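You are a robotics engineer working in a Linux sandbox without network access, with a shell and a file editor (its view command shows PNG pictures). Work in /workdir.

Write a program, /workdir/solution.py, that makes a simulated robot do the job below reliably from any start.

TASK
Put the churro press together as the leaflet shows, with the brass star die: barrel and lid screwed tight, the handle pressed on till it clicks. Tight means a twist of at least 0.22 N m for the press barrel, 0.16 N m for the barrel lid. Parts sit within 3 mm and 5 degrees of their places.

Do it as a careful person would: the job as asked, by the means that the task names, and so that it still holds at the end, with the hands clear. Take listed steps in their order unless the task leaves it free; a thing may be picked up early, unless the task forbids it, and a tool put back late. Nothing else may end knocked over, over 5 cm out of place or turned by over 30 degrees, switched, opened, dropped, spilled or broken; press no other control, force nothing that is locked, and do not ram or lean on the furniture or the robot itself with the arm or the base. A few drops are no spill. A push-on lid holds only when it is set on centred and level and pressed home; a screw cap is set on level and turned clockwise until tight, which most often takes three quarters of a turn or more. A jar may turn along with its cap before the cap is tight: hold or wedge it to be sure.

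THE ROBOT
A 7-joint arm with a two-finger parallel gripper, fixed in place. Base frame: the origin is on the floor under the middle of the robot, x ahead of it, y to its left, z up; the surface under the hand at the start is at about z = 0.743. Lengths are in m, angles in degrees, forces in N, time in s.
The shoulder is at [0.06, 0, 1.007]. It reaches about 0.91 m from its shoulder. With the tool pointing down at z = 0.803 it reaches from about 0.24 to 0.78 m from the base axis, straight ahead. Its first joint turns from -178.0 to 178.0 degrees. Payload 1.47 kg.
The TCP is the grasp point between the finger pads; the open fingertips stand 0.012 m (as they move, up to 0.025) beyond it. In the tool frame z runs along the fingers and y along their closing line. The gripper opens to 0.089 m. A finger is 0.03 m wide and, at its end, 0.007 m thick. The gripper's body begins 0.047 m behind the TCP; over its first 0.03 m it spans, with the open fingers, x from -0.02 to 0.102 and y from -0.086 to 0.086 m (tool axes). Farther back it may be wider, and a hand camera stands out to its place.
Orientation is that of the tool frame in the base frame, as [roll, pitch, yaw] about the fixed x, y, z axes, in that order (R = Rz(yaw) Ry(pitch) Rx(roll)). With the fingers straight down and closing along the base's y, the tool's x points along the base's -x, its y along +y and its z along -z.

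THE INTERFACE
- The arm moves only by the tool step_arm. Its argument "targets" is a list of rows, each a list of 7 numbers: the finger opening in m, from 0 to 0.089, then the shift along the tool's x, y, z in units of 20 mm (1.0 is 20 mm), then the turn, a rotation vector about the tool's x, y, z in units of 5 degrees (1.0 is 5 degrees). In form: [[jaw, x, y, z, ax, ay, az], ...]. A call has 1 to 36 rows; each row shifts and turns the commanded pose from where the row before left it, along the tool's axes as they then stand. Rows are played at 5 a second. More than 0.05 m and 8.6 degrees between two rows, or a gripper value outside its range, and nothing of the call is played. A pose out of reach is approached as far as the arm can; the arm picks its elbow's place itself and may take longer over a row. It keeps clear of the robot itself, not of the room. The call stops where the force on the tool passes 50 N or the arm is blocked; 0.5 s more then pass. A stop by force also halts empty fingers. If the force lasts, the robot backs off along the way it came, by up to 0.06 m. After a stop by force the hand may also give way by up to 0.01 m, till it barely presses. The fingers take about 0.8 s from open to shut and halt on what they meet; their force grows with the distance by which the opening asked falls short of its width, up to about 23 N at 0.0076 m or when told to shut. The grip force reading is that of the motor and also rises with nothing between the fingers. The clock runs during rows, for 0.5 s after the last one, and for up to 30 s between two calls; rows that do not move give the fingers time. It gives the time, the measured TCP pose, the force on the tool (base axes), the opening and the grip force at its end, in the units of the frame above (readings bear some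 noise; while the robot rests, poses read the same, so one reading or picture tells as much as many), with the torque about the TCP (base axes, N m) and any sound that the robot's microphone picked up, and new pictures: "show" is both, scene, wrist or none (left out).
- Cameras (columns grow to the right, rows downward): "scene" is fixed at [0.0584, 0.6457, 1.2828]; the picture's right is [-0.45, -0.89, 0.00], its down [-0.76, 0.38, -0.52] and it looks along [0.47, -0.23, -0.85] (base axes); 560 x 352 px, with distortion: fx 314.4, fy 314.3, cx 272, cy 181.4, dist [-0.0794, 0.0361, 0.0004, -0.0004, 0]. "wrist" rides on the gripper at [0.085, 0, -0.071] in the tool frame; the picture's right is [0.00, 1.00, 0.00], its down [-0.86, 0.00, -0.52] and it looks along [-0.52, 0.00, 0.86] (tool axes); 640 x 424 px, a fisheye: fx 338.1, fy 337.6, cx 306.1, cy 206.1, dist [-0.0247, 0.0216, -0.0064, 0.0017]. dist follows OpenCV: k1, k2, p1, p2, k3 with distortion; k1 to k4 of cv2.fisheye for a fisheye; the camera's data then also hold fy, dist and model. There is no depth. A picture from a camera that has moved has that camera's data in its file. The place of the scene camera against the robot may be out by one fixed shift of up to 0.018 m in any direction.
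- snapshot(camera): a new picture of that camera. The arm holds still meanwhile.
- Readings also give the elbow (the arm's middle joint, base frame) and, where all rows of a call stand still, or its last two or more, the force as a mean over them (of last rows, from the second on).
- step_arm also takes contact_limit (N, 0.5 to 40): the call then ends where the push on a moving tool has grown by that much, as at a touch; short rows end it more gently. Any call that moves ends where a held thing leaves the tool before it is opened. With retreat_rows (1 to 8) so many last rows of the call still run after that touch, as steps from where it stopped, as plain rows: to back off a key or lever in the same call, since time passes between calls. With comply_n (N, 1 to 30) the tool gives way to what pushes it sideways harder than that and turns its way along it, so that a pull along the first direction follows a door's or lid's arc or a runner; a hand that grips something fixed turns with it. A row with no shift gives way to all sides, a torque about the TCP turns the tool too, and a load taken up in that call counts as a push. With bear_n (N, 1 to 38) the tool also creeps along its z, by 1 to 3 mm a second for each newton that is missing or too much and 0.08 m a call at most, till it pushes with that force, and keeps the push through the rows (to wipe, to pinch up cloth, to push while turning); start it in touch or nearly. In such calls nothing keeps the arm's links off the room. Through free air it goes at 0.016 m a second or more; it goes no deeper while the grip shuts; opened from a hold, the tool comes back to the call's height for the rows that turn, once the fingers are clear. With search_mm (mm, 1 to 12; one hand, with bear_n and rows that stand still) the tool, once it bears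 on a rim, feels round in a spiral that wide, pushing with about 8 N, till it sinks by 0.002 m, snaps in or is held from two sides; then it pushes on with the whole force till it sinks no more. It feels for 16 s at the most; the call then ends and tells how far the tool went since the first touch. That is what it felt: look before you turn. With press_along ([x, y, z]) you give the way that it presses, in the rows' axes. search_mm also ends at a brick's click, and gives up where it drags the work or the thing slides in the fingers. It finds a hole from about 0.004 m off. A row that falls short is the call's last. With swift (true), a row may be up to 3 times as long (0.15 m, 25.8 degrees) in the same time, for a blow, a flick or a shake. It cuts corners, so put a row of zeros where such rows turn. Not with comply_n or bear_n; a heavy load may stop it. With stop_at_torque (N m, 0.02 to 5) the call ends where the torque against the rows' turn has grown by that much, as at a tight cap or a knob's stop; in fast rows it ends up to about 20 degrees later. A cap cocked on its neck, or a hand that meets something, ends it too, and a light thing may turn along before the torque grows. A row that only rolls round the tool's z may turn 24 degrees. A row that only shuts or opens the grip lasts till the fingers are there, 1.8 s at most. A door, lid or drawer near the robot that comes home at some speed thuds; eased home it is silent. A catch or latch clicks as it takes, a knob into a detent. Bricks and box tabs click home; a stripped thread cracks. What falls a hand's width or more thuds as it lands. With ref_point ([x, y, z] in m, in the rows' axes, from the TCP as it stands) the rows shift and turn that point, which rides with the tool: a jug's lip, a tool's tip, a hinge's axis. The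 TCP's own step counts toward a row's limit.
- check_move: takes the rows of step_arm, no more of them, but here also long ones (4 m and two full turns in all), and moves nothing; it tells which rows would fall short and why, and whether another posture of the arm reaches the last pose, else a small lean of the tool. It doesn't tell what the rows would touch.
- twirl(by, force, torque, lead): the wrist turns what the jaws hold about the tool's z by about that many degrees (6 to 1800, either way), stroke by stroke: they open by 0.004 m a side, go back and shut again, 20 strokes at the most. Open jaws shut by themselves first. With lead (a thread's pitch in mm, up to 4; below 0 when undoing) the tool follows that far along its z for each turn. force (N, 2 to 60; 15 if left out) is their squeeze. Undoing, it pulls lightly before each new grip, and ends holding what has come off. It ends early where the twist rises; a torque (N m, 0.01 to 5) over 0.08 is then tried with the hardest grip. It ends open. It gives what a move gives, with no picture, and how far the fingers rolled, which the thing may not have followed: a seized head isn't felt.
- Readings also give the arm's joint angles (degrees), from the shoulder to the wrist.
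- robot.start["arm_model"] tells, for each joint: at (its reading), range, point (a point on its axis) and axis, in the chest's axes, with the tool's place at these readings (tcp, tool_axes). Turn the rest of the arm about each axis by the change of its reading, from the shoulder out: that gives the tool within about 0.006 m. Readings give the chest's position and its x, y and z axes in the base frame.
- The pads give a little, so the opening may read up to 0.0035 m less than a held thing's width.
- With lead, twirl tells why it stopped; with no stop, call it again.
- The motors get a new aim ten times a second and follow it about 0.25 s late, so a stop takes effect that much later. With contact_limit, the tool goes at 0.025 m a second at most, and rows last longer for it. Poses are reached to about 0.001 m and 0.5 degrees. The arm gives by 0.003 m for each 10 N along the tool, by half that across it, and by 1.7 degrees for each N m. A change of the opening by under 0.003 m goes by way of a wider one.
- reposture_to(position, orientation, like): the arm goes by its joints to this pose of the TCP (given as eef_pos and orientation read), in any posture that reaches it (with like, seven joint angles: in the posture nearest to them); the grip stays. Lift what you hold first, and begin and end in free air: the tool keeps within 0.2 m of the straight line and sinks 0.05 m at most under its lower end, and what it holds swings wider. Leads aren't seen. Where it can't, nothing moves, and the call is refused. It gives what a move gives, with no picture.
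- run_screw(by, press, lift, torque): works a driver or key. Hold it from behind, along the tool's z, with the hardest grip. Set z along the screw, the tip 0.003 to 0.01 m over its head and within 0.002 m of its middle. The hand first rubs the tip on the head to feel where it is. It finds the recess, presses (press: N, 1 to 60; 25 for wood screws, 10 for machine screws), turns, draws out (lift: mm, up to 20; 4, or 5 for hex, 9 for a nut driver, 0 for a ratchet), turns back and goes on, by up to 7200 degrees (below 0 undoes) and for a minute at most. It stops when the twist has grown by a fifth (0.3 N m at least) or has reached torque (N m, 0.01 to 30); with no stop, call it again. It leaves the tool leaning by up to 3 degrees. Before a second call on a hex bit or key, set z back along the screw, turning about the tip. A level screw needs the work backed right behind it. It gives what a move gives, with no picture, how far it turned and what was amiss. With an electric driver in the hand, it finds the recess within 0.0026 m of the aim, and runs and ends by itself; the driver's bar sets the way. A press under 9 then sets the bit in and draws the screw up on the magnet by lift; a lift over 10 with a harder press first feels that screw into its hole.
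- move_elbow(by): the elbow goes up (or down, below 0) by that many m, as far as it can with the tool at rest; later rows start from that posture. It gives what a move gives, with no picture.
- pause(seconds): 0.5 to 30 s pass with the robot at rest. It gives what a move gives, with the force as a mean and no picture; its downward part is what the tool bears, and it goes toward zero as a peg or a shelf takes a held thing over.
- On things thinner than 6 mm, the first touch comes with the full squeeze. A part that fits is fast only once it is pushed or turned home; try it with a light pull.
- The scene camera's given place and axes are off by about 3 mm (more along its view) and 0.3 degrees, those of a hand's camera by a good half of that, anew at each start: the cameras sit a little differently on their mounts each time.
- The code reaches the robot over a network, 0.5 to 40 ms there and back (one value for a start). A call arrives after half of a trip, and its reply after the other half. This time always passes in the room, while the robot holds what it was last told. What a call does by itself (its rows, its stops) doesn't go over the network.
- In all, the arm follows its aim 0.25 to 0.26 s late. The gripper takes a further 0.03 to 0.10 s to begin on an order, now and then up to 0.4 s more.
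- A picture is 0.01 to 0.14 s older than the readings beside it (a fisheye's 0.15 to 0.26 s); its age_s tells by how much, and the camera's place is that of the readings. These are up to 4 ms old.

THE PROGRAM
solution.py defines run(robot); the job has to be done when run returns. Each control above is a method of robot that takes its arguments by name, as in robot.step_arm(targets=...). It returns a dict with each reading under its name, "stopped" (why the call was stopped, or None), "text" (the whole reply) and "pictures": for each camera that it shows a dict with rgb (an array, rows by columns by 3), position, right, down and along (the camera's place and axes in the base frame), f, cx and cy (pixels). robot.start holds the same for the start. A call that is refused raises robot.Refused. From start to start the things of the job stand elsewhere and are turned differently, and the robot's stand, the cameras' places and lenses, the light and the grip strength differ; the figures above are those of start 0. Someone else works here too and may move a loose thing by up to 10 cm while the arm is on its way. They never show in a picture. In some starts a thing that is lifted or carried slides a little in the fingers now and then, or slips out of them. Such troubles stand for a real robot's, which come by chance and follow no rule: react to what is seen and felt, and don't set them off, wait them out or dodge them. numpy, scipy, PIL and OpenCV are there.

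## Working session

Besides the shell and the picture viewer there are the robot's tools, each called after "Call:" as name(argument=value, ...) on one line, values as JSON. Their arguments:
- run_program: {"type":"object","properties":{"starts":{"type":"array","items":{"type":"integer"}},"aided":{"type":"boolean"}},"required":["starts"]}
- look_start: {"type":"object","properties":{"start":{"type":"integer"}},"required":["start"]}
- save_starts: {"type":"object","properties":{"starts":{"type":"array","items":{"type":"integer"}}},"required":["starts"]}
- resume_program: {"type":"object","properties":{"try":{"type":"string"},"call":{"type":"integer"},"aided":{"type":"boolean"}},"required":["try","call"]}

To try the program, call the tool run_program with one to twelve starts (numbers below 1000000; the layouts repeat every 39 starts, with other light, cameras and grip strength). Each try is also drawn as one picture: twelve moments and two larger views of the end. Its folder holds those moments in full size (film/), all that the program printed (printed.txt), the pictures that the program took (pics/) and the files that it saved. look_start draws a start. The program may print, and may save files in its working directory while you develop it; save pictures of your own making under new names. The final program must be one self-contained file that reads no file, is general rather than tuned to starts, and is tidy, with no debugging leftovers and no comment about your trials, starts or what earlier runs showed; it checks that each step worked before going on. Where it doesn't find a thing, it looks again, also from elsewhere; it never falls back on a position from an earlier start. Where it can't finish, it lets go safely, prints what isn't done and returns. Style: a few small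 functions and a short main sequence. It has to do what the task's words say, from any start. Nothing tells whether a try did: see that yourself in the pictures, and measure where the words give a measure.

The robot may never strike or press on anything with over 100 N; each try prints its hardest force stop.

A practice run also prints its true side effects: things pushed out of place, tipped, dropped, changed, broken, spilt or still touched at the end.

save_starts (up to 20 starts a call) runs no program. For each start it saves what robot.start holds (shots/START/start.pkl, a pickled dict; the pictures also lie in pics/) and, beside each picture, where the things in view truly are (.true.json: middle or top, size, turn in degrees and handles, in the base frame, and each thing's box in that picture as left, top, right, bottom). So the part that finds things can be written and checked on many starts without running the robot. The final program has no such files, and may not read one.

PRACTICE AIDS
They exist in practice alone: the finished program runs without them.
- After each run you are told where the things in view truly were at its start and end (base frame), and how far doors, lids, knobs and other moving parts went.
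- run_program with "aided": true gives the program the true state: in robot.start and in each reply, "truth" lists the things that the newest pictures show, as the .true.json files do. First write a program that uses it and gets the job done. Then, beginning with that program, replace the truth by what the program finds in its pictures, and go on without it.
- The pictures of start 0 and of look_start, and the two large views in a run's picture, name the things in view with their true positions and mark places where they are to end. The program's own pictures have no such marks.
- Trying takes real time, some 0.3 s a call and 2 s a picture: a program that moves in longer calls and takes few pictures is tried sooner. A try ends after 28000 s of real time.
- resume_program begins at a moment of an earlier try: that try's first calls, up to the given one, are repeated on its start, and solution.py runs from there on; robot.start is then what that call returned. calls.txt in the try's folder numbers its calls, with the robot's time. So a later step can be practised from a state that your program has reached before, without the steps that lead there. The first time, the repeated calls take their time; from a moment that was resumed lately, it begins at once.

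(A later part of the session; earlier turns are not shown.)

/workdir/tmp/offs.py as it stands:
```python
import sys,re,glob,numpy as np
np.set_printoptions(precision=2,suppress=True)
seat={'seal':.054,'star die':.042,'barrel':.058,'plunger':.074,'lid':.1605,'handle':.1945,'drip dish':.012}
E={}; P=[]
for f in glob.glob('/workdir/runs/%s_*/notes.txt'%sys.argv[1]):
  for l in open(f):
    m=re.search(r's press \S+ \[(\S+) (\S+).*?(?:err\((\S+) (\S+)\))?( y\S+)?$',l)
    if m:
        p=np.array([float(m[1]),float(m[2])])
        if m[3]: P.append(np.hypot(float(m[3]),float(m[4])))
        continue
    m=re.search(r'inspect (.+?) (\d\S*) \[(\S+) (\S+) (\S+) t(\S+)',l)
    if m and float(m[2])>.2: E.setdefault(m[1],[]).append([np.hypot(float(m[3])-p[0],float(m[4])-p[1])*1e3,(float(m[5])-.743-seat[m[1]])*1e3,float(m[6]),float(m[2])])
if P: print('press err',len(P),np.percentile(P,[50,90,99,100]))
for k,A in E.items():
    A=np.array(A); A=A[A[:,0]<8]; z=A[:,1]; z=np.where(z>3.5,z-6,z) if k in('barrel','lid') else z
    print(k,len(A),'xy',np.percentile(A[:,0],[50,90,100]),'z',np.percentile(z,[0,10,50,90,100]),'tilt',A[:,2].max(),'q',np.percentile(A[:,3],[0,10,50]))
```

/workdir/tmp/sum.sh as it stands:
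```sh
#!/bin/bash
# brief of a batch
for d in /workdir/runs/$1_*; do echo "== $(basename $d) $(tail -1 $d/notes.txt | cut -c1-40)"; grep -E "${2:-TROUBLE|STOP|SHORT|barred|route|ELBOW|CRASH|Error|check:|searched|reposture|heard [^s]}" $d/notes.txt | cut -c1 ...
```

```bash
cd /workdir; cat src/f_act*
```

```text
# ---------------------------------------------------------------- looking about

def travel(arm, bench, goal):
    """Takes the hand to the goal, gently at the end; if there is no way, bars the goal and gives False."""
    arm.lift_elbow()
    route = bench.plan_route(arm, goal)
    if not (route and arm.can_follow(route)):
        note('barred', bool(route), arm.joints)
        bench.barred.append(goal)
        return False
    last = route[-2].p - goal.p
    near = goal.shifted(unit(last) * min(np.linalg.norm(last), 0.05))
    arm.go(*route[:-1], near, step=[0.015] + [0.03] * (len(route) - 2) + [0.02])
    arm.go(goal, step=0.005, contact_limit=12)
    return True


def set_jaw(arm, bench, width):
    """Sets the opening of the empty fingers, drawing back first if they would meet something."""
    if width != arm.jaw:
        backs, (low, high) = np.arange(0, 0.09, 0.02), sorted((width, arm.width))
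        hands = stack([backed(arm.pose, back) for back in backs])
        best = np.argmin(bench.crowding(hands, low, slack=(high - low) / 2) + 150 * backs)
        if best:
            note('backed', backs[best])
            arm.go(within_reach(hands[best]), step=0.015)
        arm.grip(width)


def rise(arm):
    """Draws the hand back along its fingers, then up over everything on the table."""
    arm.lift_elbow()
    if arm.pose.p[2] < TABLE + 0.25:
        arm.move(within_reach(backed(arm.pose, 0.08)), step=0.005, contact_limit=15)
        arm.move(within_reach(arm.pose.shifted(0.02 * UP)), step=0.005, contact_limit=15)
    if arm.stopped and 'force' in arm.stopped and arm.pose.p[2] < TABLE + 0.25:
        raise Trouble('the hand is caught on something')
    arm.move(within_reach(arm.pose.shifted(max(TABLE + 0.34 - arm.pose.p[2], 0) * UP)), step=0.025)


def locate_mat(arm):
    """Finds the mat in the first pictures, else in pictures from all round."""
    found = find_mat(arm.robot.start['pictures'].values())
    for bearing in (0, 50, -50):
        if not found:
            arm.go(Pose(0.3 * level(bearing) + 1.15 * UP, hand_axes(bearing, unit(level(bearing) - UP))))
            found = find_mat([arm.look().picture])
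    if not found:
        raise Trouble('the work mat is not in sight')
    return found[0]


def survey(arm, mat, attempt):
    """Five views of the mat from above, which also set the colours; each attempt takes them from other places."""
    rise(arm)
    arm.unwind()
    arm.jaw, views, out = 0.0, [], mat.R[:, 0]
    middle = mat.p + (0.44 + 0.03 * (attempt % 2)) * UP + 0.04 * min(attempt, 1) * level(137.0 * attempt)
    for ahead, aside, lean in ((-0.07, 0.15, 0.3), (0.07, 0.15, 0.55), (0, 0, 0.45),
                               (-0.07, -0.15, 0.3), (0.07, -0.15, 0.55)):
        R = hand_axes(heading(out), unit(lean * out - UP))
        arm.go(within_reach(Pose(middle + mat.R @ [ahead, aside, 0] - R @ arm.mount.p, R)))
        views.append(arm.look())
    mat, arm.gain = find_mat([view.picture for view in views]) or (mat, arm.gain)
    return Survey([View(view.picture, view.hand, arm.mount, arm.width, arm.gain) for view in views], mat)


def take_stock(arm, bench, attempt):
    """Finds the stand, the parts that are not on it yet, and whatever else lies about."""
    found = survey(arm, bench.mat, attempt)
    stand, quality = found.find_stand()
    note('stand', quality, stand)
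    if quality < 0.17:
        raise Trouble('the stand is not in sight')
    known = bench.loose
    bench.loose = {part: stand @ bench.stand.inverse() @ pose for part, pose in known.items() if bench.at_press(pose)}
    bench.mat, bench.stand = found.mat, stand
    for part in sorted(bench.todo(), key=lambda part: part in bench.dropped):
        pose = bench.loose.get(part) or find_part(found, bench, part, known.get(part))
        if pose or (part in bench.dropped and part is bench.todo()[0]):
            bench.loose[part] = pose or bench.seat(part)
    bench.clutter = found.clutter(bench.things())
    return found.views


def find_part(found, bench, part, last):
    """A part's pose in a survey, or None: where it was last, by what has changed since, or as it is laid out."""
    others = bench.things()
    if part in bench.backgrounds:
        changes = Survey(found.views, found.mat, bench.backgrounds[part])
        pose, quality = changes.refine(part, last, others) if last else (None, 0.0)
        if quality < 0.4:
            fallen = changes.find_fallen(part, others)
            if fallen[1] > max(quality + 0.04, 0.2):
                bench.dropped.add(part)
                pose, quality = fallen
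        note('refound', part, quality, pose)
        if quality > 0.2:
            return pose
    if part not in bench.dropped:
        pose, quality = found.find(part, part.rests, others)
        note('found', part, quality, pose)
        if quality > part.least:
            bench.backgrounds[part] = [view.without(part, pose) for view in found.views]
            return pose
    return None


def look_at(arm, bench, target, count):
    """Views of a point from so many sides."""
    set_jaw(arm, bench, OPEN)
    views = []
    for _ in range(count + 4):
        if travel(arm, bench, bench.plan_look(arm, target, views)):
            views.append(arm.look())
            watch_tall(views[-1], bench)
        if len(views) == count:
            return views
    raise Trouble('there is no way to a good view')


def watch_tall(view, bench):
    """Makes sure that the tall parts in plain view still stand where they were, lest the hand run into one."""
    for part, pose in bench.loose.items():
        if part.height * pose.axis[2] > 0.1 and not bench.at_press(pose):
            points = pose.carry(wire(part.solids, 0.015))
            rays = points[:, None] + (view.camera.p - points)[:, None] * np.linspace(0.05, 0.9, 30)[:, None]
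            shown = sample(view.free, view.pixels(points)[None])[0] * (nearest(bench.things(part), rays).min(1) > 0)
            if shown.mean() > 0.7 and locate([view], bench, part, pose)[1] < 0.1:
                raise Trouble(f'the {part.name} is not where it was')


def calibrate(arm, bench, views):
    """Corrects the camera's place on the hand by fitting the stand to views from all sides."""
    views, before = look_at(arm, bench, bench.stand.p + 0.06 * UP, 3) + views, replace(arm.mount)
    stand, _ = fit_pose(views, STAND.solids, bench.stand, (0.002, 0.002, 0.0002, 0, 0, 1),
                        mount_spread=(0.002, 0.002, 0.002, 0.15, 0.15, 0.15))
    note('calibrated', stand, [round(float(agreement([view], STAND, stand)), 2) for view in views])
    if min(agreement([view], STAND, stand) for view in views) < 0.25:
        arm.mount = before
        raise Trouble('the stand is not where it was')
    bench.stand, arm.calibrated = stand, True


def refit(views, part, guess, spread, others=(), axes=np.eye(3)):
    """The part's pose near a guess, or farther off if that fits badly, and how well the views agree with it."""
    best = guess, 0.0
    for scale in (1, 3, 7):
        if best[1] < 0.45:
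            pose, quality = fit_pose(views, part.solids, guess, np.multiply(spread, scale), others, axes=axes)
            best = max(best, (pose, quality / (1 + 0.05 * scale)), key=score)
    shares = [agreement([view], part, best[0], others) for view in views]
    return best[0], min(max(shares), 1.5 * shares[-1])


def locate(views, bench, part, guess):
    """The same for a part that rests somewhere; one that seems nearly upright is taken to be so."""
    spin, others = 4 if part.period or abs(guess.axis[2]) < 0.9 else 0, bench.things(part)
    pose, quality = refit(views, part, guess, (0.0025, 0.0025, 0.002, 4, 4, spin), others)
    if angle_between(pose.axis, UP) < part.wobble + 4.5 * bench.at_press(pose):
        upright = Pose(pose.p + (pose.axis - UP) * part.height / 2, swing(pose.axis, UP) @ pose.R)
        pose, _ = fit_pose(views, part.solids, upright, (0.0005, 0.0005, 0.0005, 0, 0, spin / 4), others, tries=4)
    if bench.at_press(pose):
        return pose, quality * (part.colour in (GREY, STEEL, WHITE) or colour_share(views, part, pose)[0] > 0.25)
    return pose, quality * np.sqrt(colour_fit(views[-1:], part, pose))


def hub_fit(view, pose):
    """How well the handle's hub shows as it should: grey where its steel mirrors the room and not the mat,
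    and with a dark hole at the socket's end alone."""
    def colours(points):
        return sample(view.rgb, view.pixels(pose.carry(points))[None])[0]

    sight, normals = unit(view.camera.p - pose.p - 0.01 * pose.axis), HUB_NORMALS @ pose.R.T
    facing, socket_facing = (normals @ sight).clip(0), -pose.axis @ sight
    grey = np.where(has_colour(colours(HUB_POINTS), GREY), facing, -facing)[2 * facing * normals[:, 2] > sight[2] + 0.1]
    middle, rim = (np.median(colours(ring(radius, HUB_TOP * (socket_facing < 0)))) + 1 for radius in (0.002, 0.008))
    hole = np.clip(np.log(rim / middle) / 0.4 - 0.25, 0, 1)
    return grey.sum() + 40 * socket_facing * (hole - 0.2 * (socket_facing > 0))


def which_way_up(views, bench, part, pose):
    """Of the poses of a fallen part that look alike from afar, the one that close views bear out best."""
    def evidence(twin):
        total = np.sum(edge_fits(views, part, twin, bench.things(part)) - 0.22)
        total += sum(hub_fit(view, twin) for view in views if part is HANDLE)
        note('twin', part, total, twin)
        return total

    middle, rolls = part.height / 2 * UP, turn(np.outer(np.arange(0, 360, 360 / part.twins), [1, 0, 0]))
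    return max((locate(views, bench, part, pose @ Pose(middle - R @ middle, R))[0] for R in rolls), key=evidence)


def find_press(views, bench, others=()):
    """Corrects the press's pose from the views; False if they do not show it there."""
    pose, quality = refit(views, with_parts(STAND, bench.fitted), bench.stand, (0.001, 0.001, 0, 0, 0, 1), others)
    note('press', quality, pose)
    if quality > 0.25:
        bench.stand = pose
    return quality > 0.25


def locate_press(views, bench, others=()):
    if not find_press(views, bench, others):
        bench.barred.append(views[-1].hand)
        raise Trouble('the press is not where it was')


def inspect(arm, bench, part):
    """Looks from two sides how a part that was let go sits on the press."""
    views = look_at(arm, bench, bench.loose[part].p + part.height * UP, 2)
    locate_press(views, bench, [(part, bench.loose[part])])
    pose, quality = locate(views, bench, part, bench.loose[part])
    note('inspect', part, quality, pose)
    if quality < 0.2:
        bench.barred.append(views[-1].hand)
        bench.lose(part)
        raise Trouble(f'the {part.name} is not where it was let go')
    bench.loose[part] = pose


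# ---------------------------------------------------------------- handling

def close_on(arm, bench, hand, width):
    """Goes in along the fingers and grips; if that fails, comes out again, bars the pose and gives False."""
    arm.settle(backed(hand, 0.035))
    outside = arm.pose
    if not arm.feel(0.034 * hand.axis):
        arm.settle(hand)
    note('reached', (hand.p - arm.pose.p) @ hand.R)
    if (hand.p - arm.pose.p) @ hand.axis < 0.0025:
        arm.grip(0.0)
        note('gripped', width, arm.width, np.round(arm.joints).tolist())
        if -0.004 < arm.width - width < 0.002:
            return True
    arm.grip(width + 2 * SLACK)
    arm.go(outside, step=0.01)
    bench.barred.append(hand)
    return False


def take_hold(arm, bench, hand, width):
    set_jaw(arm, bench, width + 2 * SLACK)
    return travel(arm, bench, backed(hand, 0.035)) and close_on(arm, bench, hand, width)


def let_go(arm, bench):
    bench.held = None
    arm.grip(arm.width + 2 * SLACK)
    arm.go(backed(arm.pose, 0.035), step=0.01)


def free_hand(arm, bench):
    """Puts a part that is still in the fingers down on the mat, or notes that it has slipped out."""
    if bench.held:
        part, grip = bench.held
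        with suppress(Trouble, arm.robot.Refused):
            any(arm.holding and travel(arm, bench, bench.plan_rest(arm).shifted(0.02 * UP)) for _ in range(3))
        if arm.holding:
            arm.feel((TABLE - arm.pose.p[2] - 0.02) * UP)
        bench.loose[part], bench.held = arm.pose @ grip.inverse(), None
        if not arm.holding:
            bench.lose(part)
    if arm.holding:
        let_go(arm, bench)


def draw_nearer(arm, bench):
    """Slides the stand a little toward the robot, by its neck, where the arm's reach calls for that."""
    goal = None if bench.drawn else bench.plan_shift()
    note('shift', goal)
    if goal is None:
        return
    yaws = heading(bench.stand.local(goal.p)) + np.array([90.0, -90.0])
    grips = hold(NECK, yaws)
    grip = grips[np.argmin(sum(bench.cost(stand @ grips, NECK.width, STAND) for stand in (bench.stand, goal)))]
    if take_hold(arm, bench, bench.stand @ grip, NECK.width):
        bench.drawn = True
        arm.move(goal @ grip, step=0.003, twist=1.5, contact_limit=30)
        bench.stand = Pose(arm.pose.p * [1, 1, 0] + TABLE * UP, goal.R)
        let_go(arm, bench)
        locate_press(look_at(arm, bench, bench.stand.p + 0.06 * UP, 2), bench)


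def relocate(views, bench, part):
    bench.loose[part], quality = locate(views, bench, part, bench.loose[part])
    note('located', part, quality, bench.loose[part])
    if quality < 0.15:
        raise Trouble(f'the {part.name} is not where it was')


def study(arm, bench, part):
    """Finds a loose part's pose in close views; it takes more of them if the part may lie any way up."""
    pose, unsure = bench.loose[part], part.twins > 1 and part in bench.dropped
    views = look_at(arm, bench, pose.p + pose.axis * part.grip, 4 if unsure else 2)
    relocate(views[:2], bench, part)
    if unsure:
        bench.loose[part] = which_way_up(views, bench, part, bench.loose[part])
    return views


def fetch(arm, bench, part):
    """Looks at the part closely and picks it up; True if that grip will do for the press."""
    if part not in bench.loose:
        raise Trouble(f'the {part.name} is not in sight')
    if any(other.height > 0.1 for other in bench.loose):
        look_at(arm, bench, bench.loose[part].p + 0.11 * UP, 1)
    for _ in range(4):
        views = study(arm, bench, part)
        grip, width, direct = bench.plan_grasp(part, arm.pose)
        set_jaw(arm, bench, width + 2 * SLACK)
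        if travel(arm, bench, backed(bench.loose[part] @ grip, 0.035)):
            relocate(views + [arm.look()], bench, part)
            if close_on(arm, bench, bench.loose[part] @ grip, width):
                bench.held = part, bench.loose[part].inverse() @ arm.pose
                if not arm.feel(0.03 * UP, 15.0, 0.008):
                    return direct
                if arm.holding:
                    bench.barred.append(arm.pose)
                    let_go(arm, bench)
                raise Trouble(f'the {part.name} did not come up with the hand')
    raise Trouble(f'the {part.name} could not be picked up')


def check_grip(view, part, grip):
    """The grip as the view shows it, for a part may slide in the fingers."""
    spread = 0.0015, 0.0003, 0.002, 0.7, 3, 3 if part.period else 0
    pose, quality = refit([view], part, view.hand @ grip.inverse(), spread, axes=view.hand.R)
    note('held', part, quality, pose, (view.hand.inverse() @ pose).p - grip.inverse().p)
    if quality < 0.2:
        raise Trouble(f'the {part.name} does not sit in the fingers as it should')
    return pose.inverse() @ view.hand


def take_aim(arm, bench):
    """From over the press, sees how the held part sits and where the press is; from aside if the hand hides it."""
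    (part, grip), view = bench.held, arm.look()
    bench.held = _, grip = part, check_grip(view, part, grip)
    if not find_press([view], bench, [(part, view.hand @ grip.inverse())]):
        sides = stack([view.hand.shifted(0.03 * UP + aside * view.hand.R[:, 1]) for aside in (0.07, -0.07)])
        travel(arm, bench, sides[np.argmin(bench.cost(sides, arm.width, part, 0.0, bench.load()[1]))])
        locate_press([arm.look()], bench, [(part, arm.pose @ grip.inverse())])
        if not travel(arm, bench, view.hand):
            raise Trouble('there is no way back to the press')
    return grip


def lower(arm, part, grip, place):
    """Lowers the held part from over the press to its place, feeling round if it sticks; True if it got there."""
    def over():
        return (arm.pose @ grip.inverse()).p[2] - place.p[2]

    start = part.mouth - part.landing + 0.005
    arm.settle((place @ grip).shifted(start * UP), grip.inverse().p)
    arm.sounds = []
    arm.feel(-(start + 0.002) * UP)
    note('lowered', part, over(), arm.force, arm.stopped)
    if over() > part.give + 0.003 * (part is HANDLE):
        arm.still(3, bear_n=5, search_mm=3, press_along=(-UP @ arm.pose.R).tolist())
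        note('searched', part, over(), arm.force, arm.stopped)
        if over() > part.give:
            arm.feel(-(over() + 0.002) * UP)
            note('lowered', part, over(), arm.force, arm.stopped)
    if part is HANDLE and over() < 0.006 and not arm.sounds:
        arm.feel(-0.01 * UP, 14.0)
        note('pressed', part, over(), arm.force, arm.sounds)
    return over() <= part.give


def put_on(arm, bench):
    """Carries the held part to the press, sets it in its place and lets go."""
    part, grip = bench.held
    for attempt in range(5):
        if not travel(arm, bench, bench.plan_hover(bench.plan_place(part, grip, arm.pose) @ grip)):
            continue
        grip = take_aim(arm, bench)
        place = bench.plan_place(part, grip, arm.pose)
        aim = place.shifted(0.0007 * (attempt > 1) * level(120.0 * attempt))
        if turn_between((place @ grip).R, arm.pose.R) < 8 and lower(arm, part, grip, aim):
            bench.loose[part], bench.pressed = place, bench.pressed or part is HANDLE
            let_go(arm, bench)
            return inspect(arm, bench, part)
    raise Trouble(f'the {part.name} would not go in')


def test_twist(arm, part):
    """Grips and turns on slowly; True once the thread resists with the part's torque."""
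    rest = arm.twist(6)
    arm.grip(0.0)
    for _ in range(24):
        arm.go(Pose(arm.pose.p, turn(-0.7 * UP) @ arm.pose.R))
        twist = arm.twist(4) - rest if arm.torque[2] - rest > 0.7 * part.torque else 0.0
        note('twist', round(arm.torque[2] - rest, 2), '%.2f' % twist)
        if twist > 0.9 * part.torque:
            return True
    return False


def screw(arm, bench, part):
    """Turns a part that sits on its thread clockwise until it is tight."""
    for _ in range(4):
        hands = bench.seat(part, min(bench.loose[part].p[2] - TABLE, part.landing)) @ hold(part, YAWS)
        hand = hands[np.argmin(bench.cost(hands, part.width, part) + 0.1 * np.abs(posture(hands)[2] + 80))]
        if take_hold(arm, bench, hand, part.width):
            arm.twirl(by=360 * THREAD_LENGTH / THREAD_PITCH + 200, force=20, torque=part.torque,
                      lead=1000 * THREAD_PITCH)
            note('twirled', part, arm.stopped, np.round(arm.joints).tolist(), arm.pose.p[2], arm.width)
            tight = arm.stopped and test_twist(arm, part)
            bench.loose[part] = bench.seat(part)
            let_go(arm, bench)
            inspect(arm, bench, part)
            if tight:
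                return
    raise Trouble(f'the {part.name} did not come tight')


def straighten(arm, bench):
    """Turns the handle, where it sits on the rod, along the bridge and presses it home."""
    grips = hold(HANDLE, HANDLE.yaws)
    grip = grips[np.argmin(bench.cost(bench.loose[HANDLE] @ grips, HANDLE.width, HANDLE))]
    if take_hold(arm, bench, bench.loose[HANDLE] @ grip, HANDLE.width):
        place = bench.plan_place(HANDLE, grip, arm.pose)
        arm.go(Pose(arm.pose.p, (place @ grip).R), twist=3)
        arm.feel(-0.006 * UP, 14.0)
        bench.loose[HANDLE], bench.pressed = place, True
        let_go(arm, bench)
        inspect(arm, bench, HANDLE)


def slide_in(arm, bench):
    """Pushes the dish along the stand's plate toward the pins under the die; from afar, not quite all the way."""
    set_jaw(arm, bench, 0.0)
    for _ in range(4):
        _, start, end = bench.plan_push(bench.loose[DISH].p)
        note('push', _, start and float(angle_between(start.axis, -UP)), bench.offset(DISH))
        if start and travel(arm, bench, backed(start, 0.03)):
            break
    else:
        raise Trouble('there is no way to push the drip dish in')
    way, short = unit(end.p - start.p), 0.016 if np.linalg.norm(end.p - start.p) > 0.045 else 0.004
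    arm.settle(backed(start, 0.03))
    if not arm.feel(0.029 * start.axis):
        arm.settle(start)
        if not arm.feel(end.p - start.p - short * way) and short < 0.01:
            arm.feel(0.007 * way, 3.0, 0.001)
        bench.loose[DISH] = bench.seat(DISH).shifted(min((arm.pose.p - end.p) @ way, 0) * way)
    note('pushed', (arm.pose.p - end.p) @ way, arm.force, arm.stopped, arm.joints)
    arm.go(start, backed(start, 0.03), step=0.012)
    inspect(arm, bench, DISH)


def assemble(arm, bench, part):
    """One step of the leaflet, taken up wherever the part is now."""
    if part in bench.loose and bench.at_press(bench.loose[part]):
        inspect(arm, bench, part)
    if not bench.landed(part):
        if part is DISH:
            bench.plan_entry()
        if not fetch(arm, bench, part):
            raise Trouble(f'the {part.name} has to be stood up first')
        put_on(arm, bench)
    if bench.landed(part) and part.torque:
        screw(arm, bench, part)
    for _ in range(5):
        if part in (HANDLE, DISH) and bench.landed(part) and not bench.seated(part):
            (slide_in if part is DISH else straighten)(arm, bench)
    if not bench.seated(part):
        raise Trouble(f'the {part.name} does not sit right')
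    bench.fitted.append(part)
    del bench.loose[part]
    if part is DISH:
        bench.fitted.remove(HANDLE)
        bench.loose[HANDLE] = bench.seat(HANDLE)


def work(arm, bench, attempt):
    """Takes stock of the table, then follows the leaflet from the first step that is not done."""
    free_hand(arm, bench)
    bench.mat = bench.mat or locate_mat(arm)
    views = take_stock(arm, bench, attempt)
    if not arm.calibrated:
        calibrate(arm, bench, views)
    if not bench.fitted:
        draw_nearer(arm, bench)
    while bench.todo():
        assemble(arm, bench, bench.todo()[0])


def run(robot):
    arm, bench = Arm(robot), Bench()
    for attempt in range(ATTEMPTS):
        try:
            work(arm, bench, attempt)
            break
        except (Trouble, robot.Refused) as trouble:
            note('TROUBLE', trouble)
            print('Taking stock again:', trouble)
    with suppress(Trouble, robot.Refused):
        free_hand(arm, bench)
    with suppress(Trouble, robot.Refused):
        rise(arm)
    left = ', '.join(part.name for part in bench.todo())
    print(f'Not done, still to be fitted: {left}.' if left else 'The churro press is put together.')
```

```bash
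cd /workdir; tmp/sum.sh 030; python tmp/offs.py '030'
```

```text
== 030_start115 744 1051s end cpu 132
514 677s TROUBLE the handle is not where it was
== 030_start53 950 1380s end cpu 200.9
76 101s STOP row 13: the held thing left the tool [0.315, 0.513, 0.861]
76 101s TROUBLE a move fell short: row 13: the held thing left the tool
191 245s TROUBLE the star die is not where it was
634 854s heard thud
634 854s STOP row 26: the held thing left the tool [0.319, 0.505, 1.004]
634 854s TROUBLE a move fell short: row 26: the held thing left the tool
696 958s TROUBLE the handle has to be stood up first
== 030_start54 734 1083s end cpu 150.2
178 210s TROUBLE the barrel is not where it was
591 813s SHORT 0.007558 0.51 [70.0, 9.2, -23.1, 102.3, 3.7, 69.1, -97.1] model roll -94.88 stretch 0
== 030_start55 1309 2068s end cpu 350.5
407 498s heard thud
408 499s TROUBLE let go
468 596s TROUBLE the lid has to be stood up first
514 679s TROUBLE the lid is not where it was
554 750s TROUBLE the lid is not where it was
600 824s TROUBLE the lid is not where it was
640 889s TROUBLE the lid is not where it was
686 976s TROUBLE the lid is not where it was
734 1070s TROUBLE the lid is not where it was
782 1162s TROUBLE the lid is not where it was
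829 1245s TROUBLE the lid is not where it was
878 1339s TROUBLE the lid is not where it was
926 1430s TROUBLE the lid is not where it was
1141 1776s heard thud
== 030_start57 833 1273s end cpu 175.5
344 478s heard thud
345 480s TROUBLE let go
419 598s TROUBLE the press is not where it was
664 976s heard thud
665 978s TROUBLE let go
== 030_start58 756 1140s end cpu 185.2
474 646s TROUBLE let go
531 746s TROUBLE the handle has to be stood up first
611 895s searched handle 0.0005992 (0.5 -0.3 0.8) row 3: it sank and bears again, or is held from two sides
== 030_start60 693 932s end cpu 98.05
148 180s searched star die 0.002521 (0.1 0.6 -0.6) row 3: it sank and bears again, or is held from two sides
== 030_start61 657 932s end cpu 114.2
559 752s ELBOW [152.2, 40.6, -80.1, 136.0, 45.5, 36.1, 167.8]
559 752s SHORT 0.0267 17.98 [152.2, 40.6, -80.1, 136.0, 45.5, 36.1, 167.8] model roll -115.5 stretch 0
559 752s TROUBLE a move fell short: None
561 754s ELBOW [155.7, 34.2, -83.6, 136.9, 35.0, 35.2, 174.9]
561 754s SHORT 0.06087 0.16 [155.7, 34.2, -83.6, 136.9, 35.0, 35.2, 174.9] model roll -144.4 stretch 0
562 755s SHORT 0.0201 0.1 [155.7, 34.2, -83.6, 136.9, 35.0, 35.2, 174.9] model roll -143.5 stretch 0
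563 756s SHORT 0.2372 0 [155.7, 34.2, -83.6, 136.9, 35.0, 35.2, 174.9] model roll -155 stretch 0
564 760s reposture [155.7, 34.2, -83.6, 136.9, 35.0, 35.2, 174.9] [64.9, -22.4, 1.4, 108.9, 0.4, 93.4, -0.8]
== 030_start62 810 1199s end cpu 173
140 170s STOP row 8: the held thing left the tool [0.165, 0.475, 0.884]
140 170s TROUBLE a move fell short: row 8: the held thing left the tool
180 235s TROUBLE the star die is not where it was
484 654s STOP row 7: the held thing left the tool [0.554, 0.305, 0.886]
484 654s TROUBLE a move fell short: row 7: the held thing left the tool
== 030_start63 658 903s end cpu 112.2
149 176s searched star die 0.003014 (-0.2 -0.7 1.0) row 3: it sank and bears again, or is held from two sides
== 030_start65 973 1237s end cpu 130.4
813 974s STOP row 11: the held thing left the tool [0.544, 0.41, 0.81]
813 974s TROUBLE a move fell short: row 11: the held thing left the tool
== 030_start84 881 1264s end cpu 164.5
120 162s searched seal 0.005358 (-0.4 0.1 2.4) row 3: it sank and bears again, or is held from two sides
188 257s searched star die 0.01687 (-3.4 -4.7 7.0) None
204 288s searched star die 0.01659 (0.3 0.3 4.0) None
220 307s searched star die 0.01712 (-0.2 0.0 0.4) row 3: it sank and bears again, or is held from two sides
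236 328s searched star die 0.01699 (0.2 -0.2 0.8) row 3: it sank and bears again, or is held from two sides
246 342s searched star die 0.01709 (-0.6 0.0 1.1) row 3: it sank and bears again, or is held from two sides
247 343s TROUBLE the star die would not go in
382 498s STOP row 8: the held thing left the tool [0.39, 0.422, 0.95]
382 498s TROUBLE a move fell short: row 8: the held thing left the tool
press err 242 [0.45 0.85 1.38 3.81]
seal 13 xy [0.94 1.41 6.43] z [-1.9  -1.58 -0.2   0.48  2.4 ] tilt 0.0 q [0.46 0.53 0.56]
star die 12 xy [0.36 0.7  0.9 ] z [-1.3  -1.   -0.65 -0.4  -0.3 ] tilt 0.0 q [0.6  0.6  0.63]
barrel 26 xy [0.22 0.36 0.41] z [-1.4  -1.   -0.55 -0.3  -0.1 ] tilt 0.0 q [0.52 0.54 0.61]
plunger 12 xy [0.67 0.86 0.92] z [-1.8  -0.5  -0.3   0.08  0.5 ] tilt 0.0 q [0.37 0.42 0.51]
lid 24 xy [0.2  0.27 0.32] z [-1.5 -1.4 -1.1 -0.9 -0.7] tilt 0.0 q [0.58 0.61 0.64]
handle 26 xy [0.46 0.85 1.04] z [-1.3  -1.   -0.65 -0.3  -0.1 ] tilt 0.0 q [0.51 0.51 0.57]
drip dish 12 xy [0.72 0.98 0.99] z [-0.7  -0.69 -0.3  -0.02  0.  ] tilt 0.0 q [0.35 0.36 0.42]
```

```bash
cd /workdir; cat src/e_plan*
```

```text
# ---------------------------------------------------------------- planning

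SLACK = 0.006           # gap between each open finger and the part
DISH_DROP = 0.078       # how far in front of the neck the dish is set down
YAWS = np.arange(0, 360, 10.0)
TILTS = [(0, 0.0), (15, 6.0), (90, 25.0), (100, 30.0)]      # at which a part may be put down, with their costs


def hold(part, yaws, pitch=0.0, shift=0.0, depth=1.0, roll=0.0):
    """Hand poses in the part's frame: turned by yaws, pitched about the closing line, slid along the pads."""
    R = turn(np.multiply.outer(yaws, UP)) @ turn([roll, 0, 0]) @ turn([0, pitch, 0]) @ np.diag([1.0, -1.0, -1.0])
    return Pose(part.grip * UP + R @ [shift, 0, depth * part.depth - fingertip(part.width)], R)


def holds(part, pitches, rolls=(0,)):
    """Ways to hold the part that keep the rest of it clear of the hand, with their costs, the plainest first."""
    ways = product(pitches, (0, -0.008, 0.008), (1, 0.6), rolls)
    points = wire(part.solids, 0.004)
    hand = fingers(part.width + 0.002, SLACK)[:6] + [Solid((-0.036, -0.056, -0.2), (0.112, 0.056, -0.044))]
    found = [(0.12 * min(abs(pitch), 70) + 300 * abs(shift) + 6 * (1 - depth),
              hold(part, part.yaws, pitch, shift, depth, roll)) for pitch, shift, depth, roll in ways]
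    return sorted((way for way in found if distance(hand, way[1][0].local(points)).min() > 0), key=lambda f: f[0])


def ways_up(hand):
    """Shifts, for each metre of rise, by which to leave a pose: straight up, back along leaning fingers,
    or, where the arm does not reach over it, slanting to either side."""
    ways = [UP] + [hand.axis / hand.axis[2]] * int(-0.97 < hand.axis[2] < -0.3)
    if stretch(hand.shifted(0.12 * UP)) > 0.01:
        ways += list(UP + 0.7 * level(heading(hand.p - SHOULDER) + np.array([-105, 105])))
    return ways


class Bench:
    """What is known of the table: where the things are, and how near the hand comes to them."""

    def __init__(self):
        self.mat = self.stand = self.clutter = None
        self.loose, self.fitted, self.barred, self.dropped = {}, [], [], set()
        self.backgrounds = {}   # for each part: views of the table with that part blanked out
        self.held = None        # the part in the fingers and the hand's pose in its frame
        self.drawn = False      # the stand has been drawn nearer
        self.pressed = False    # the handle has been pressed home
        self.entry = 0.0        # the dish is slid in from this far aside of the stand's front

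    def seat(self, part, height=None):
        return self.stand.shifted((part.seat if height is None else height) * UP)

    def press(self):
        return [(STAND, self.stand)] + [(part, self.seat(part)) for part in self.fitted]

    def things(self, but=None):
        return [thing for thing in self.press() + list(self.loose.items()) if thing[0] is not but]

    def todo(self):
        return [part for part in PARTS if part not in self.fitted]

    def lose(self, part):
        self.loose.pop(part, None)
        self.dropped.add(part)

    def at_press(self, pose):
        return np.linalg.norm((pose.p - self.stand.p)[:2]) < 0.04

    def offset(self, part):
        """Where a part is from its place in the press, in the stand's axes; far off unless it is upright."""
        if part not in self.loose or angle_between(self.loose[part].axis, UP) > 4:
            return np.ones(3)
        return self.seat(part).local(self.loose[part].p)

    def seated(self, part):
        x, y, z = self.offset(part)
        if np.hypot(x, y) > (0.0021 if part is DISH else 0.003) or not -0.003 < z < 0.0018:
            return False
        return part is not HANDLE or (self.pressed and abs(self.loose[part].R[:, 0] @ self.stand.R[:, 1]) < 0.05)

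    def landed(self, part):
        """True if the part is on the press, ready to be screwed, pressed or slid home."""
        x, y, z = self.offset(part)
        if part is DISH:
            return abs(x) < 0.012 - y and np.hypot(x, y) < DISH_DROP + 0.012 and abs(z) < 0.003
        highest = part.mouth if part is HANDLE else part.landing
        return np.hypot(x, y) < 0.003 and -0.003 < z < highest - part.seat + 0.0018

    def shortfall(self, points, margins, but):
        """For each row of points: by how many mm they come too near to things; going into them counts more."""
        local = self.mat.local(points)
        x, z = local[..., 0], local[..., 2]
        leaflet = np.maximum((MAT_HALF[0] + 0.025 - x) * 0.81 + z * 0.59, z - 0.265)
        cells = np.round([z / Survey.STEP, *((local[..., k] + Survey.HALF[k]) / Survey.CELL for k in (1, 0))])
        inside = [np.clip(c, 0, n - 1).astype(int) for c, n in zip(cells, self.clutter.shape)]
        clutter = self.clutter[tuple(inside)] + np.maximum(cells[0] - inside[0], 0) * Survey.STEP
        total = 0
        for weight, gap, margin in ((1, nearest(self.things(but), points), margins), (0.5, leaflet, margins),
                                    (1, clutter, margins), (1, z + 0.0005, margins - 0.004)):
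            short = sum(rate * (limit - gap).clip(0)
                        for rate, limit in ((1, margin), (3, np.minimum(margin, 0.001)), (15, -0.0015)))
            total = total + 1000 * weight * (short.max(-1) + 5 * short.mean(-1))
        return total

    def crowding(self, hands, width, but=None, slack=SLACK, load=(), spare=0.0):
        """Cost of each hand pose by nearness to things and strain on the arm. load: points carried; spare: more room."""
        links = fingers(width, slack)
        groups = [(wire(links[:2], 0.011), 0.004), (wire(links[2:], 0.02), 0.007), (wire(HAND_BODY, 0.03), 0.012),
                  (np.reshape(load, (-1, 3)), 0.008)]
        wrists, forearms, _ = posture(hands)
        arms = [(wrists - along * forearms)[:, None] + np.vstack([ring(0.045, -0.03, 5), -0.06 * UP])
                for along in (0, 0.08, 0.16)]
        points = np.hstack([hands.carry(np.vstack([g[0] for g in groups])), *arms])
        margins = np.concatenate([np.full(len(points), margin) for points, margin in groups] + [[0.025] * 18])
        strain = 0.4 * cramp(hands) + 1000 * (stretch(hands) - 0.01).clip(0)
        return self.shortfall(points, margins + np.reshape(spare, (-1, 1)), but) + strain

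    def cost(self, hands, *sizes, **options):
        """The crowding of poses to stop in; infinite out of reach, and higher where a try has failed."""
        costs, good = np.full(len(hands.p), np.inf), reachable(hands)
        if good.any():
            costs[good] = self.crowding(hands[good], *sizes, **options)
        for bad in self.barred:
            alike = (np.abs(hands.R[..., 1] @ bad.R[:, 1]) > 0.93) & (hands.axis @ bad.axis > 0.97)
            costs += 25 * (alike & (np.linalg.norm(hands.p - bad.p, axis=1) < 0.05))
        return costs

    def spot(self, part):
        """Where the part is set down."""
        ahead = self.stand.R @ level(self.entry - 90) * DISH_DROP * (part is DISH)
        return self.seat(part, part.landing).shifted(ahead)

    def placings(self, part, grip, width):
        """Poses for the part on that spot, and their costs with this grip."""
        poses = self.spot(part) @ Pose(np.zeros((len(part.yaws), 3)), turn(np.outer(part.yaws, UP)))
        return poses, sum(self.cost((poses @ grip).shifted(rise * UP), width, part)
                          for rise in (part.give, part.mouth - part.landing + 0.008))

    def free_spots(self, part):
        """The best few free patches of the mat for the part, with their costs."""
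        spots = self.mat.carry(grid(np.subtract(MAT_HALF, 0.05), 0.02).reshape(-1, 3))
        costs = self.shortfall(spots[:, None] + np.vstack([ring(0.03, 0.04), ring(0.03, 0.02), ring(0.015, 0.02, 6)]),
                               0.02, part)
        costs += 100 * (0.2 - np.linalg.norm(spots - self.stand.p, axis=1)).clip(0)
        costs += 30 * np.abs(np.linalg.norm((spots - SHOULDER)[:, :2], axis=1) - 0.44)
        best = []
        for index in np.argsort(costs):
            if len(best) < 6 and all(np.linalg.norm(spots[index] - spots[other]) > 0.05 for other in best):
                best.append(index)
        return spots[best], costs[best] - costs.min()

    def standings(self, part, grip, width, patches):
        """Poses that stand the part on a patch, or lay it on its side for another grip, and their costs."""
        hinge = np.array([0.0, 1.0, 0.0]) if part.period else grip.R[:, 1]
        tilts = [(tilt, cost) for tilt, cost in TILTS if tilt % 90 == 0 or not part.period]
        ways = [(spot, turn(yaw * UP) @ turn(side * tilt * hinge), spot_cost + cost)
                for (spot, spot_cost), (tilt, cost), yaw in product(zip(*patches), tilts, YAWS[::3])
                for side in ((1, -1) if tilt else (1,))]
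        spots, R, costs = (np.array(v) for v in zip(*ways))
        points = wire(part.solids, 0.014)
        poses = Pose(spots - R[..., 2] * part.height / 2, R)
        poses = poses.shifted((TABLE - poses.carry(points)[..., 2].min(1, keepdims=True)) * UP)
        costs += 10 * np.sum(poses.axis * level(heading(spots - SHOULDER)), -1).clip(0)
        return poses, costs + self.leaning_cost((poses @ grip).shifted(0.002 * UP), width, part)

    def leaning_cost(self, hands, width, but):
        """The cost of poses that work on the mat, where the hand cannot lean far."""
        leans = angle_between(hands.axis, -UP)
        costs = np.full(len(leans), np.inf)
        costs[leans < 70] = 0.03 * leans[leans < 70] + self.cost(hands[leans < 70], width, but)
        return costs

    def plan_place(self, part, grip, hand):
        poses, costs = self.placings(part, grip, part.width)
        if costs.min() > 60:
            raise Trouble(f'the {part.name} cannot be put on as it is held')
        return poses[np.argmin(costs + 0.05 * angle_between((poses @ grip).R[..., 0], hand.R[:, 0]))]

    def best_grip(self, part, width, ways, ends, hand):
        """Of the ways to hold it, the grip (hand in the part's frame) that best suits picking and putting down."""
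        best, best_cost = None, np.inf
        for cost, grips in ways:
            if cost >= best_cost:
                break
            hands = self.loose[part] @ grips
            cost = cost + self.leaning_cost(hands, width, part)
            if cost.min() >= best_cost:
                continue
            cost += ends(part, grips[0], width)[1].min() + 0.004 * angle_between(hands.R[..., 0], hand.R[:, 0])
            for clear in (backed(hands, 0.035), hands.shifted(0.02 * UP)):
                cost[cost < best_cost] += 0.5 * self.cost(clear[cost < best_cost], width, part)
            if cost.min() < best_cost:
                best, best_cost = grips[cost.argmin()], cost.min()
        return best, best_cost

    def plan_grasp(self, part, hand):
        """A grip, the part's width there, and whether that takes it to the press or only stands it up."""
        grip, cost = self.best_grip(part, part.width, holds(part, np.arange(-67.5, 68, 7.5)), self.placings, hand)
        plan = grip, part.width, True
        note('plan', part, round(cost, 1), grip and round(float(angle_between(grip.axis, -UP))))
        if cost > 30:
            width, height = part.regrip or (part.width, part.grip)
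            ways = holds(replace(part, width=width, grip=height, depth=min(part.depth, 0.007)),
                         np.arange(-180, 180, 7.5), (0, 90) if part.period else (0,))
            standings = partial(self.standings, patches=self.free_spots(part))
            other, detour = self.best_grip(part, width, ways, standings, hand)
            note('rescue', part, round(detour, 1), other and round(float(angle_between(other.axis, -UP))))
            if detour + 15 < cost:
                plan = other, width, False
        if plan[0] is None:
            raise Trouble(f'the {part.name} is out of reach')
        return plan

    def plan_push(self, start, bound=np.inf):
        """The cost of pushing the dish from start to its place with the shut hand, and the hand before and after."""
        tips, way = wire(fingers(0.0)[:2], 0.004), unit((self.stand.p - start) * [1, 1, 0])
        sides, yaws = map(np.ravel, np.meshgrid(np.arange(-90, 91, 15), np.arange(0, 360, 15)))
        best = bound, None, None
        for lean in range(20, 63, 6):
            along = level(heading(way) + sides) * np.sin(np.radians(lean)) - UP * np.cos(np.radians(lean))
            R = hand_axes(heading(way) + yaws, along)
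            points = Pose(np.zeros(3), R).carry(tips)
            low = points[..., 2].min(1)
            lead = np.where(points[..., 2] < low[:, None] + 0.012, points @ way, -1)
            weights = np.exp((lead - lead.max(1, keepdims=True)) / 0.0005)
            weights /= weights.sum(1, keepdims=True)
            touch = (points * weights[..., None]).sum(1)
            breadth = np.sqrt((((points - touch[:, None]) @ np.cross(UP, way)) ** 2 * weights).sum(1))
            touch[:, 2] = low
            ends = Pose(self.seat(DISH).p - DISH.width / 2 * way + 0.003 * UP - touch, R)
            starts = ends.shifted((start - self.stand.p) * [1, 1, 0] - 0.006 * way)
            cost = 0.15 * lean + 0.01 * np.abs(sides) + 1000 * (0.004 - breadth).clip(0)
            for hands in (ends, starts):
                cost[cost < best[0]] += self.cost(hands[cost < best[0]], 0.0, DISH, 0.0)
            if cost.min() < best[0]:
                best = cost.min(), starts[cost.argmin()], ends[cost.argmin()]
        return best

    def plan_entry(self):
        """Chooses the side from which the dish is slid in, as near the front as the arm can manage."""
        best, best_cost = 0.0, np.inf
        for self.entry in (0.0, 20.0, -20.0, 38.0, -38.0):
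            detour = 0.2 * abs(self.entry)
            if detour + 6 < best_cost:
                cost, start, _ = self.plan_push(self.spot(DISH).p, best_cost - detour)
                best, best_cost = (self.entry, cost + detour) if start else (best, best_cost)
        note('entry', best, best_cost)
        self.entry = best

    def load(self):
        """The part in the fingers and its outline in the tool frame."""
        part, grip = self.held or (None, None)
        return part, grip.inverse().carry(wire(part.solids, 0.014)) if part else ()

    def plan_route(self, arm, goal):
        """Poses that lead to the goal over or round whatever stands between, or None."""
        (part, load), ends, span = self.load(), (arm.pose, goal), (goal.p - arm.pose.p) * [1, 1, 0]
        lowest = max(arm.pose.p[2], goal.p[2], (TABLE + 0.18) * (not part and np.linalg.norm(span) > 0.1))
        ways = product(np.arange(0, 0.31, 0.03), (0, 0.1, -0.1, 0.18, -0.18), *map(ways_up, ends))
        allowed = self.crowding(stack(ends), arm.width, part, 0.0, load)
        best, best_cost = None, np.inf
        for rise, detour, *up in sorted(ways, key=lambda way: way[0] + abs(way[1])):
            if 60 * (rise + abs(detour)) >= best_cost:
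                break
            via = [end.shifted((lowest + rise - end.p[2]) * way) for end, way in zip(ends, up)]
            if detour:
                via.insert(1, Pose((via[0].p + via[1].p) / 2 + span / 4 + detour * unit(np.cross(UP, span)), goal.R))
            route = [*map(within_reach, via), goal]
            hands = stack(arm.path(route, 0.02, 12))
            far = np.array([np.linalg.norm(hands.p - end.p, axis=1) for end in ends])
            costs = self.crowding(hands, arm.width, part, 0.0, load, np.minimum(far.min(0) / 4, 0.015))
            worst = (costs - (allowed[:, None] * (far < 0.06)).max(0)).max()
            if worst < 18 and worst + 60 * (rise + abs(detour)) < best_cost:
                best, best_cost = route, worst + 60 * (rise + abs(detour))
        note('route', best_cost) if best_cost > 20 else None
        return best

    def plan_hover(self, hand):
        """A pose over the one that sets the held part down, from which to see both it and the press."""
        (part, load), rises = self.load(), np.array([0.03, 0.018, 0.008])
        hands = hand.shifted(np.outer(part.mouth - part.landing + rises, UP))
        hands = Pose(hands.p, np.array([hand.R] * 3))
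        return hands[np.argmin(self.cost(hands, part.width, part, 0.0, load) - 200 * rises)]

    def plan_rest(self, arm):
        """A pose of the hand that puts the held part down on the mat."""
        part, grip = self.held
        poses, costs = self.standings(part, grip, arm.width, self.free_spots(part))
        costs += 10 * np.linalg.norm(poses.p - arm.pose.p, axis=1)
        note('rest', part, costs.min(), poses[costs.argmin()])
        return (poses @ grip)[np.argmin(costs + 0.01 * angle_between((poses @ grip).R[..., 0], arm.pose.R[:, 0]))]

    def plan_look(self, arm, target, views):
        """A free pose of the open hand that shows a point well, from another side than the views do."""
        leans = [-UP] + [unit(level(way) * slope - UP) for slope in (0.35, 0.7) for way in np.arange(0, 360, 45.0)]
        R = np.vstack([hand_axes(YAWS[::3], np.tile(lean, (12, 1))) for lean in leans])
        best, best_cost = arm.pose, np.inf
        for aside, back in ((0, 0.07), (0, 0.11), (0.05, 0.11), (0.05, 0.16), (0.08, 0.24)):
            hands = Pose(target + R @ [aside, 0, -back], R)
            sights = unit((hands @ arm.mount).p - target)
            cost = 60 * back + 0.05 * angle_between(hands.axis, -UP) + 0.15 * abs(angle_between(sights, UP) - 35)
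            cost += 0.01 * turn_between(arm.pose.R, R)
            for view in views:
                cost += 0.25 * (55 - angle_between(sights, unit(view.camera.p - target))).clip(0)
            rays = target + sights[:, None] * np.linspace(0.04, 0.2, 17)[:, None]
            cost += 3 * (nearest(self.things(), rays) < 0.004).sum(1)
            for some in np.array_split(np.argsort(cost), 8):
                if cost[some[0]] < best_cost:
                    total = cost[some] + self.cost(hands[some], OPEN, slack=0.0, spare=0.015)
                    if total.min() < best_cost:
                        best, best_cost = hands[some[total.argmin()]], total.min()
        return best

    def plan_shift(self):
        """A pose close by for the stand, if work on it would be at the arm's limit where it is, or None."""
        def strain(stands):
            neck = stands.p - SHOULDER
            aside = np.abs(wrap(heading(-stands.R[..., 1]) - heading(neck)))
            limit = np.interp(aside, [0, 40, 90], [0.58, 0.62, 0.665])
            return 1000 * (np.hypot(neck[..., 0], neck[..., 1]) - limit).clip(0)

        if strain(self.stand) < 3:
            return None
        ways = heading(SHOULDER - self.stand.p) + np.arange(-60, 61, 12)
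        ways, lengths, turns = map(np.ravel, np.meshgrid(ways, np.arange(0.008, 0.041, 0.008), [0, -10, 10, -20, 20]))
        middles = self.stand.carry(PLATE.centre[None] * [1, 1, 0]) + level(ways) * lengths[:, None]
        R = turn(np.outer(turns, UP)) @ self.stand.R
        stands = Pose(middles - R @ (PLATE.centre * [1, 1, 0]), R)
        rim = wire([PLATE], 0.008)
        costs = 2 * self.shortfall(stands.carry(rim[rim[:, 2] > 0.005]), 0.005, STAND)
        return stands[np.argmin(costs + strain(stands) + 50 * lengths + 0.15 * np.abs(turns))]
```

```bash
cd /workdir; awk '$1>=400 && $1<=560' runs/030_start55/notes.txt | cut -c1-210 | head -70; echo ...; awk '$1>=926 && $1<=1000' runs/030_start55/notes.txt | cut -c1-210 | head -30
```

```text
401 488s reached (0.5 -0.4 0.5)
402 489s gripped 0.058 0.0566 [57.0, 34.0, -16.0, 106.0, 14.0, 43.0, 28.0]
407 498s heard thud
408 499s SABOTAGE dropped lid 0.15 50 True
408 499s TROUBLE let go
414 509s truth barrel lid [0.48, 0.377, 0.754] -> [0.352, 0.21, 0.76] tilt 168
426 519s stand 0.2712 [0.3410 0.4954 0.7430 t0.0 y-55.5] err(0.3 0.4) y-56.0
426 519s refound handle 0.5414 [0.4918 0.2522 0.7443 t1.5 y134.0] err(-0.9 0.3 1.8) T t0 y134.0
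426 519s refound drip dish 0.4775 [0.1381 0.3462 0.7422 t3.5 y45.0] err(-0.3 0.8 -0.3) T t5 y-17.0
426 519s refound lid 0.353 [0.3508 0.2084 0.7742 t169.4 y-135.2] err(-0.0 0.1 2.9) T t168 y88.0
448 565s located lid 0.3823 [0.3507 0.2082 0.7727 t170.6 y-134.9] err(-0.0 -0.4 1.4) T t168 y88.0
448 565s twin lid 165.3 [0.3504 0.2077 0.7729 t167.0 y-135.1] err(0.0 -0.3 1.7) T t168 y88.0
448 565s twin lid 92.92 [0.3551 0.2130 0.7410 t12.7 y-135.0] err(1.4 1.1 -7.7) T t168 y88.0
448 565s plan lid inf None
448 565s rescue lid 35.8 142
454 580s located lid 0.3923 [0.3503 0.2077 0.7729 t166.7 y-135.1] err(-0.1 -0.3 1.7) T t168 y88.0
466 593s reached (-0.1 -0.2 -0.0)
467 594s gripped 0.058 0.0572 [60.0, 16.0, -14.0, 133.0, -16.0, 52.0, -16.0]
468 596s TROUBLE the lid has to be stood up first
468 596s rest lid 27.66 [0.4092 0.3044 0.7713 t90.0 y-119.6] err(47.2 100.1 11.3) T t168 y88.0
480 621s truth barrel lid [0.352, 0.21, 0.76] -> [0.398, 0.31, 0.772] tilt 90
492 631s stand 0.2838 [0.3409 0.4956 0.7430 t0.0 y-55.4] err(0.2 0.7) y-56.0
492 631s refound handle 0.5339 [0.4917 0.2517 0.7455 t2.5 y134.1] err(-1.1 0.1 3.0) T t0 y134.0
492 631s refound drip dish 0.4522 [0.1384 0.3465 0.7417 t4.8 y45.0] err(-0.1 1.0 -0.8) T t5 y-17.0
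492 631s refound lid 0.3751 [0.4085 0.3041 0.7725 t90.5 y-119.2] err(0.5 -0.1 0.4) T t90 y-120.0
514 679s located lid 0 [0.4084 0.3038 0.7719 t90.4 y-119.6] err(0.4 -0.4 -0.2) T t90 y-120.0
514 679s TROUBLE the lid is not where it was
532 701s stand 0.2735 [0.3409 0.4952 0.7430 t0.0 y-55.5] err(0.2 0.2) y-56.0
532 701s refound handle 0.5153 [0.4915 0.2527 0.7464 t1.7 y134.5] err(-1.4 1.0 3.9) T t0 y134.0
532 701s refound drip dish 0.4569 [0.1381 0.3458 0.7420 t3.2 y45.0] err(-0.2 0.5 -0.6) T t5 y-17.0
532 701s refound lid 0.3573 [0.4084 0.3038 0.7727 t90.7 y-118.9] err(0.4 -0.5 0.6) T t90 y-120.0
554 750s located lid 0 [0.4084 0.3039 0.7719 t90.5 y-119.5] err(0.5 -0.3 -0.2) T t90 y-120.0
554 750s TROUBLE the lid is not where it was
...
926 1430s located lid 0.1305 [0.4084 0.3040 0.7720 t90.2 y-119.9] err(0.4 -0.3 -0.1) T t90 y-120.0
926 1430s TROUBLE the lid is not where it was
944 1454s stand 0.2954 [0.3412 0.4954 0.7430 t0.0 y-55.5] err(0.4 0.4) y-56.0
944 1454s refound handle 0.5004 [0.4911 0.2532 0.7465 t0.8 y134.3] err(-1.9 1.1 4.0) T t0 y134.0
944 1454s refound drip dish 0.5068 [0.1381 0.3460 0.7422 t4.0 y45.0] err(-0.4 0.6 -0.3) T t5 y-17.0
944 1454s refound lid 0.3751 [0.4085 0.3038 0.7727 t91.0 y-118.6] err(0.6 -0.4 0.5) T t90 y-120.0
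967 1501s located lid 0.3554 [0.4086 0.3039 0.7726 t90.8 y-118.5] err(0.6 -0.3 0.5) T t90 y-120.0
967 1501s twin lid 161.8 [0.4084 0.3039 0.7722 t90.6 y-119.2] err(0.4 -0.3 0.1) T t90 y-120.0
967 1501s twin lid -20.47 [0.3922 0.3134 0.7720 t90.4 y-121.3] err(4.1 -2.4 -0.1) T t90 y-120.0
967 1501s plan lid 5.8 30
973 1513s located lid 0.1686 [0.4082 0.3040 0.7720 t90.4 y-119.7] err(0.2 -0.2 -0.1) T t90 y-120.0
983 1524s reached (0.2 0.1 0.2)
984 1526s gripped 0.058 0.0581 [117.0, 48.0, -51.0, 124.0, -30.0, 48.0, 120.0]
991 1537s held lid 0.5844 [0.3388 0.4954 0.9792 t0.6 y-175.4] err(-1.1 0.3 -0.3) T t1 y-39.0 (-1.7 -0.2 0.8)
991 1537s press 0.5523 [0.3418 0.4953 0.7430 t0.0 y-55.5] err(1.1 0.4) y-56.0
1000 1548s lowered lid -0.0005193 (-0.5 2.7 0.3) row 16: contact
```

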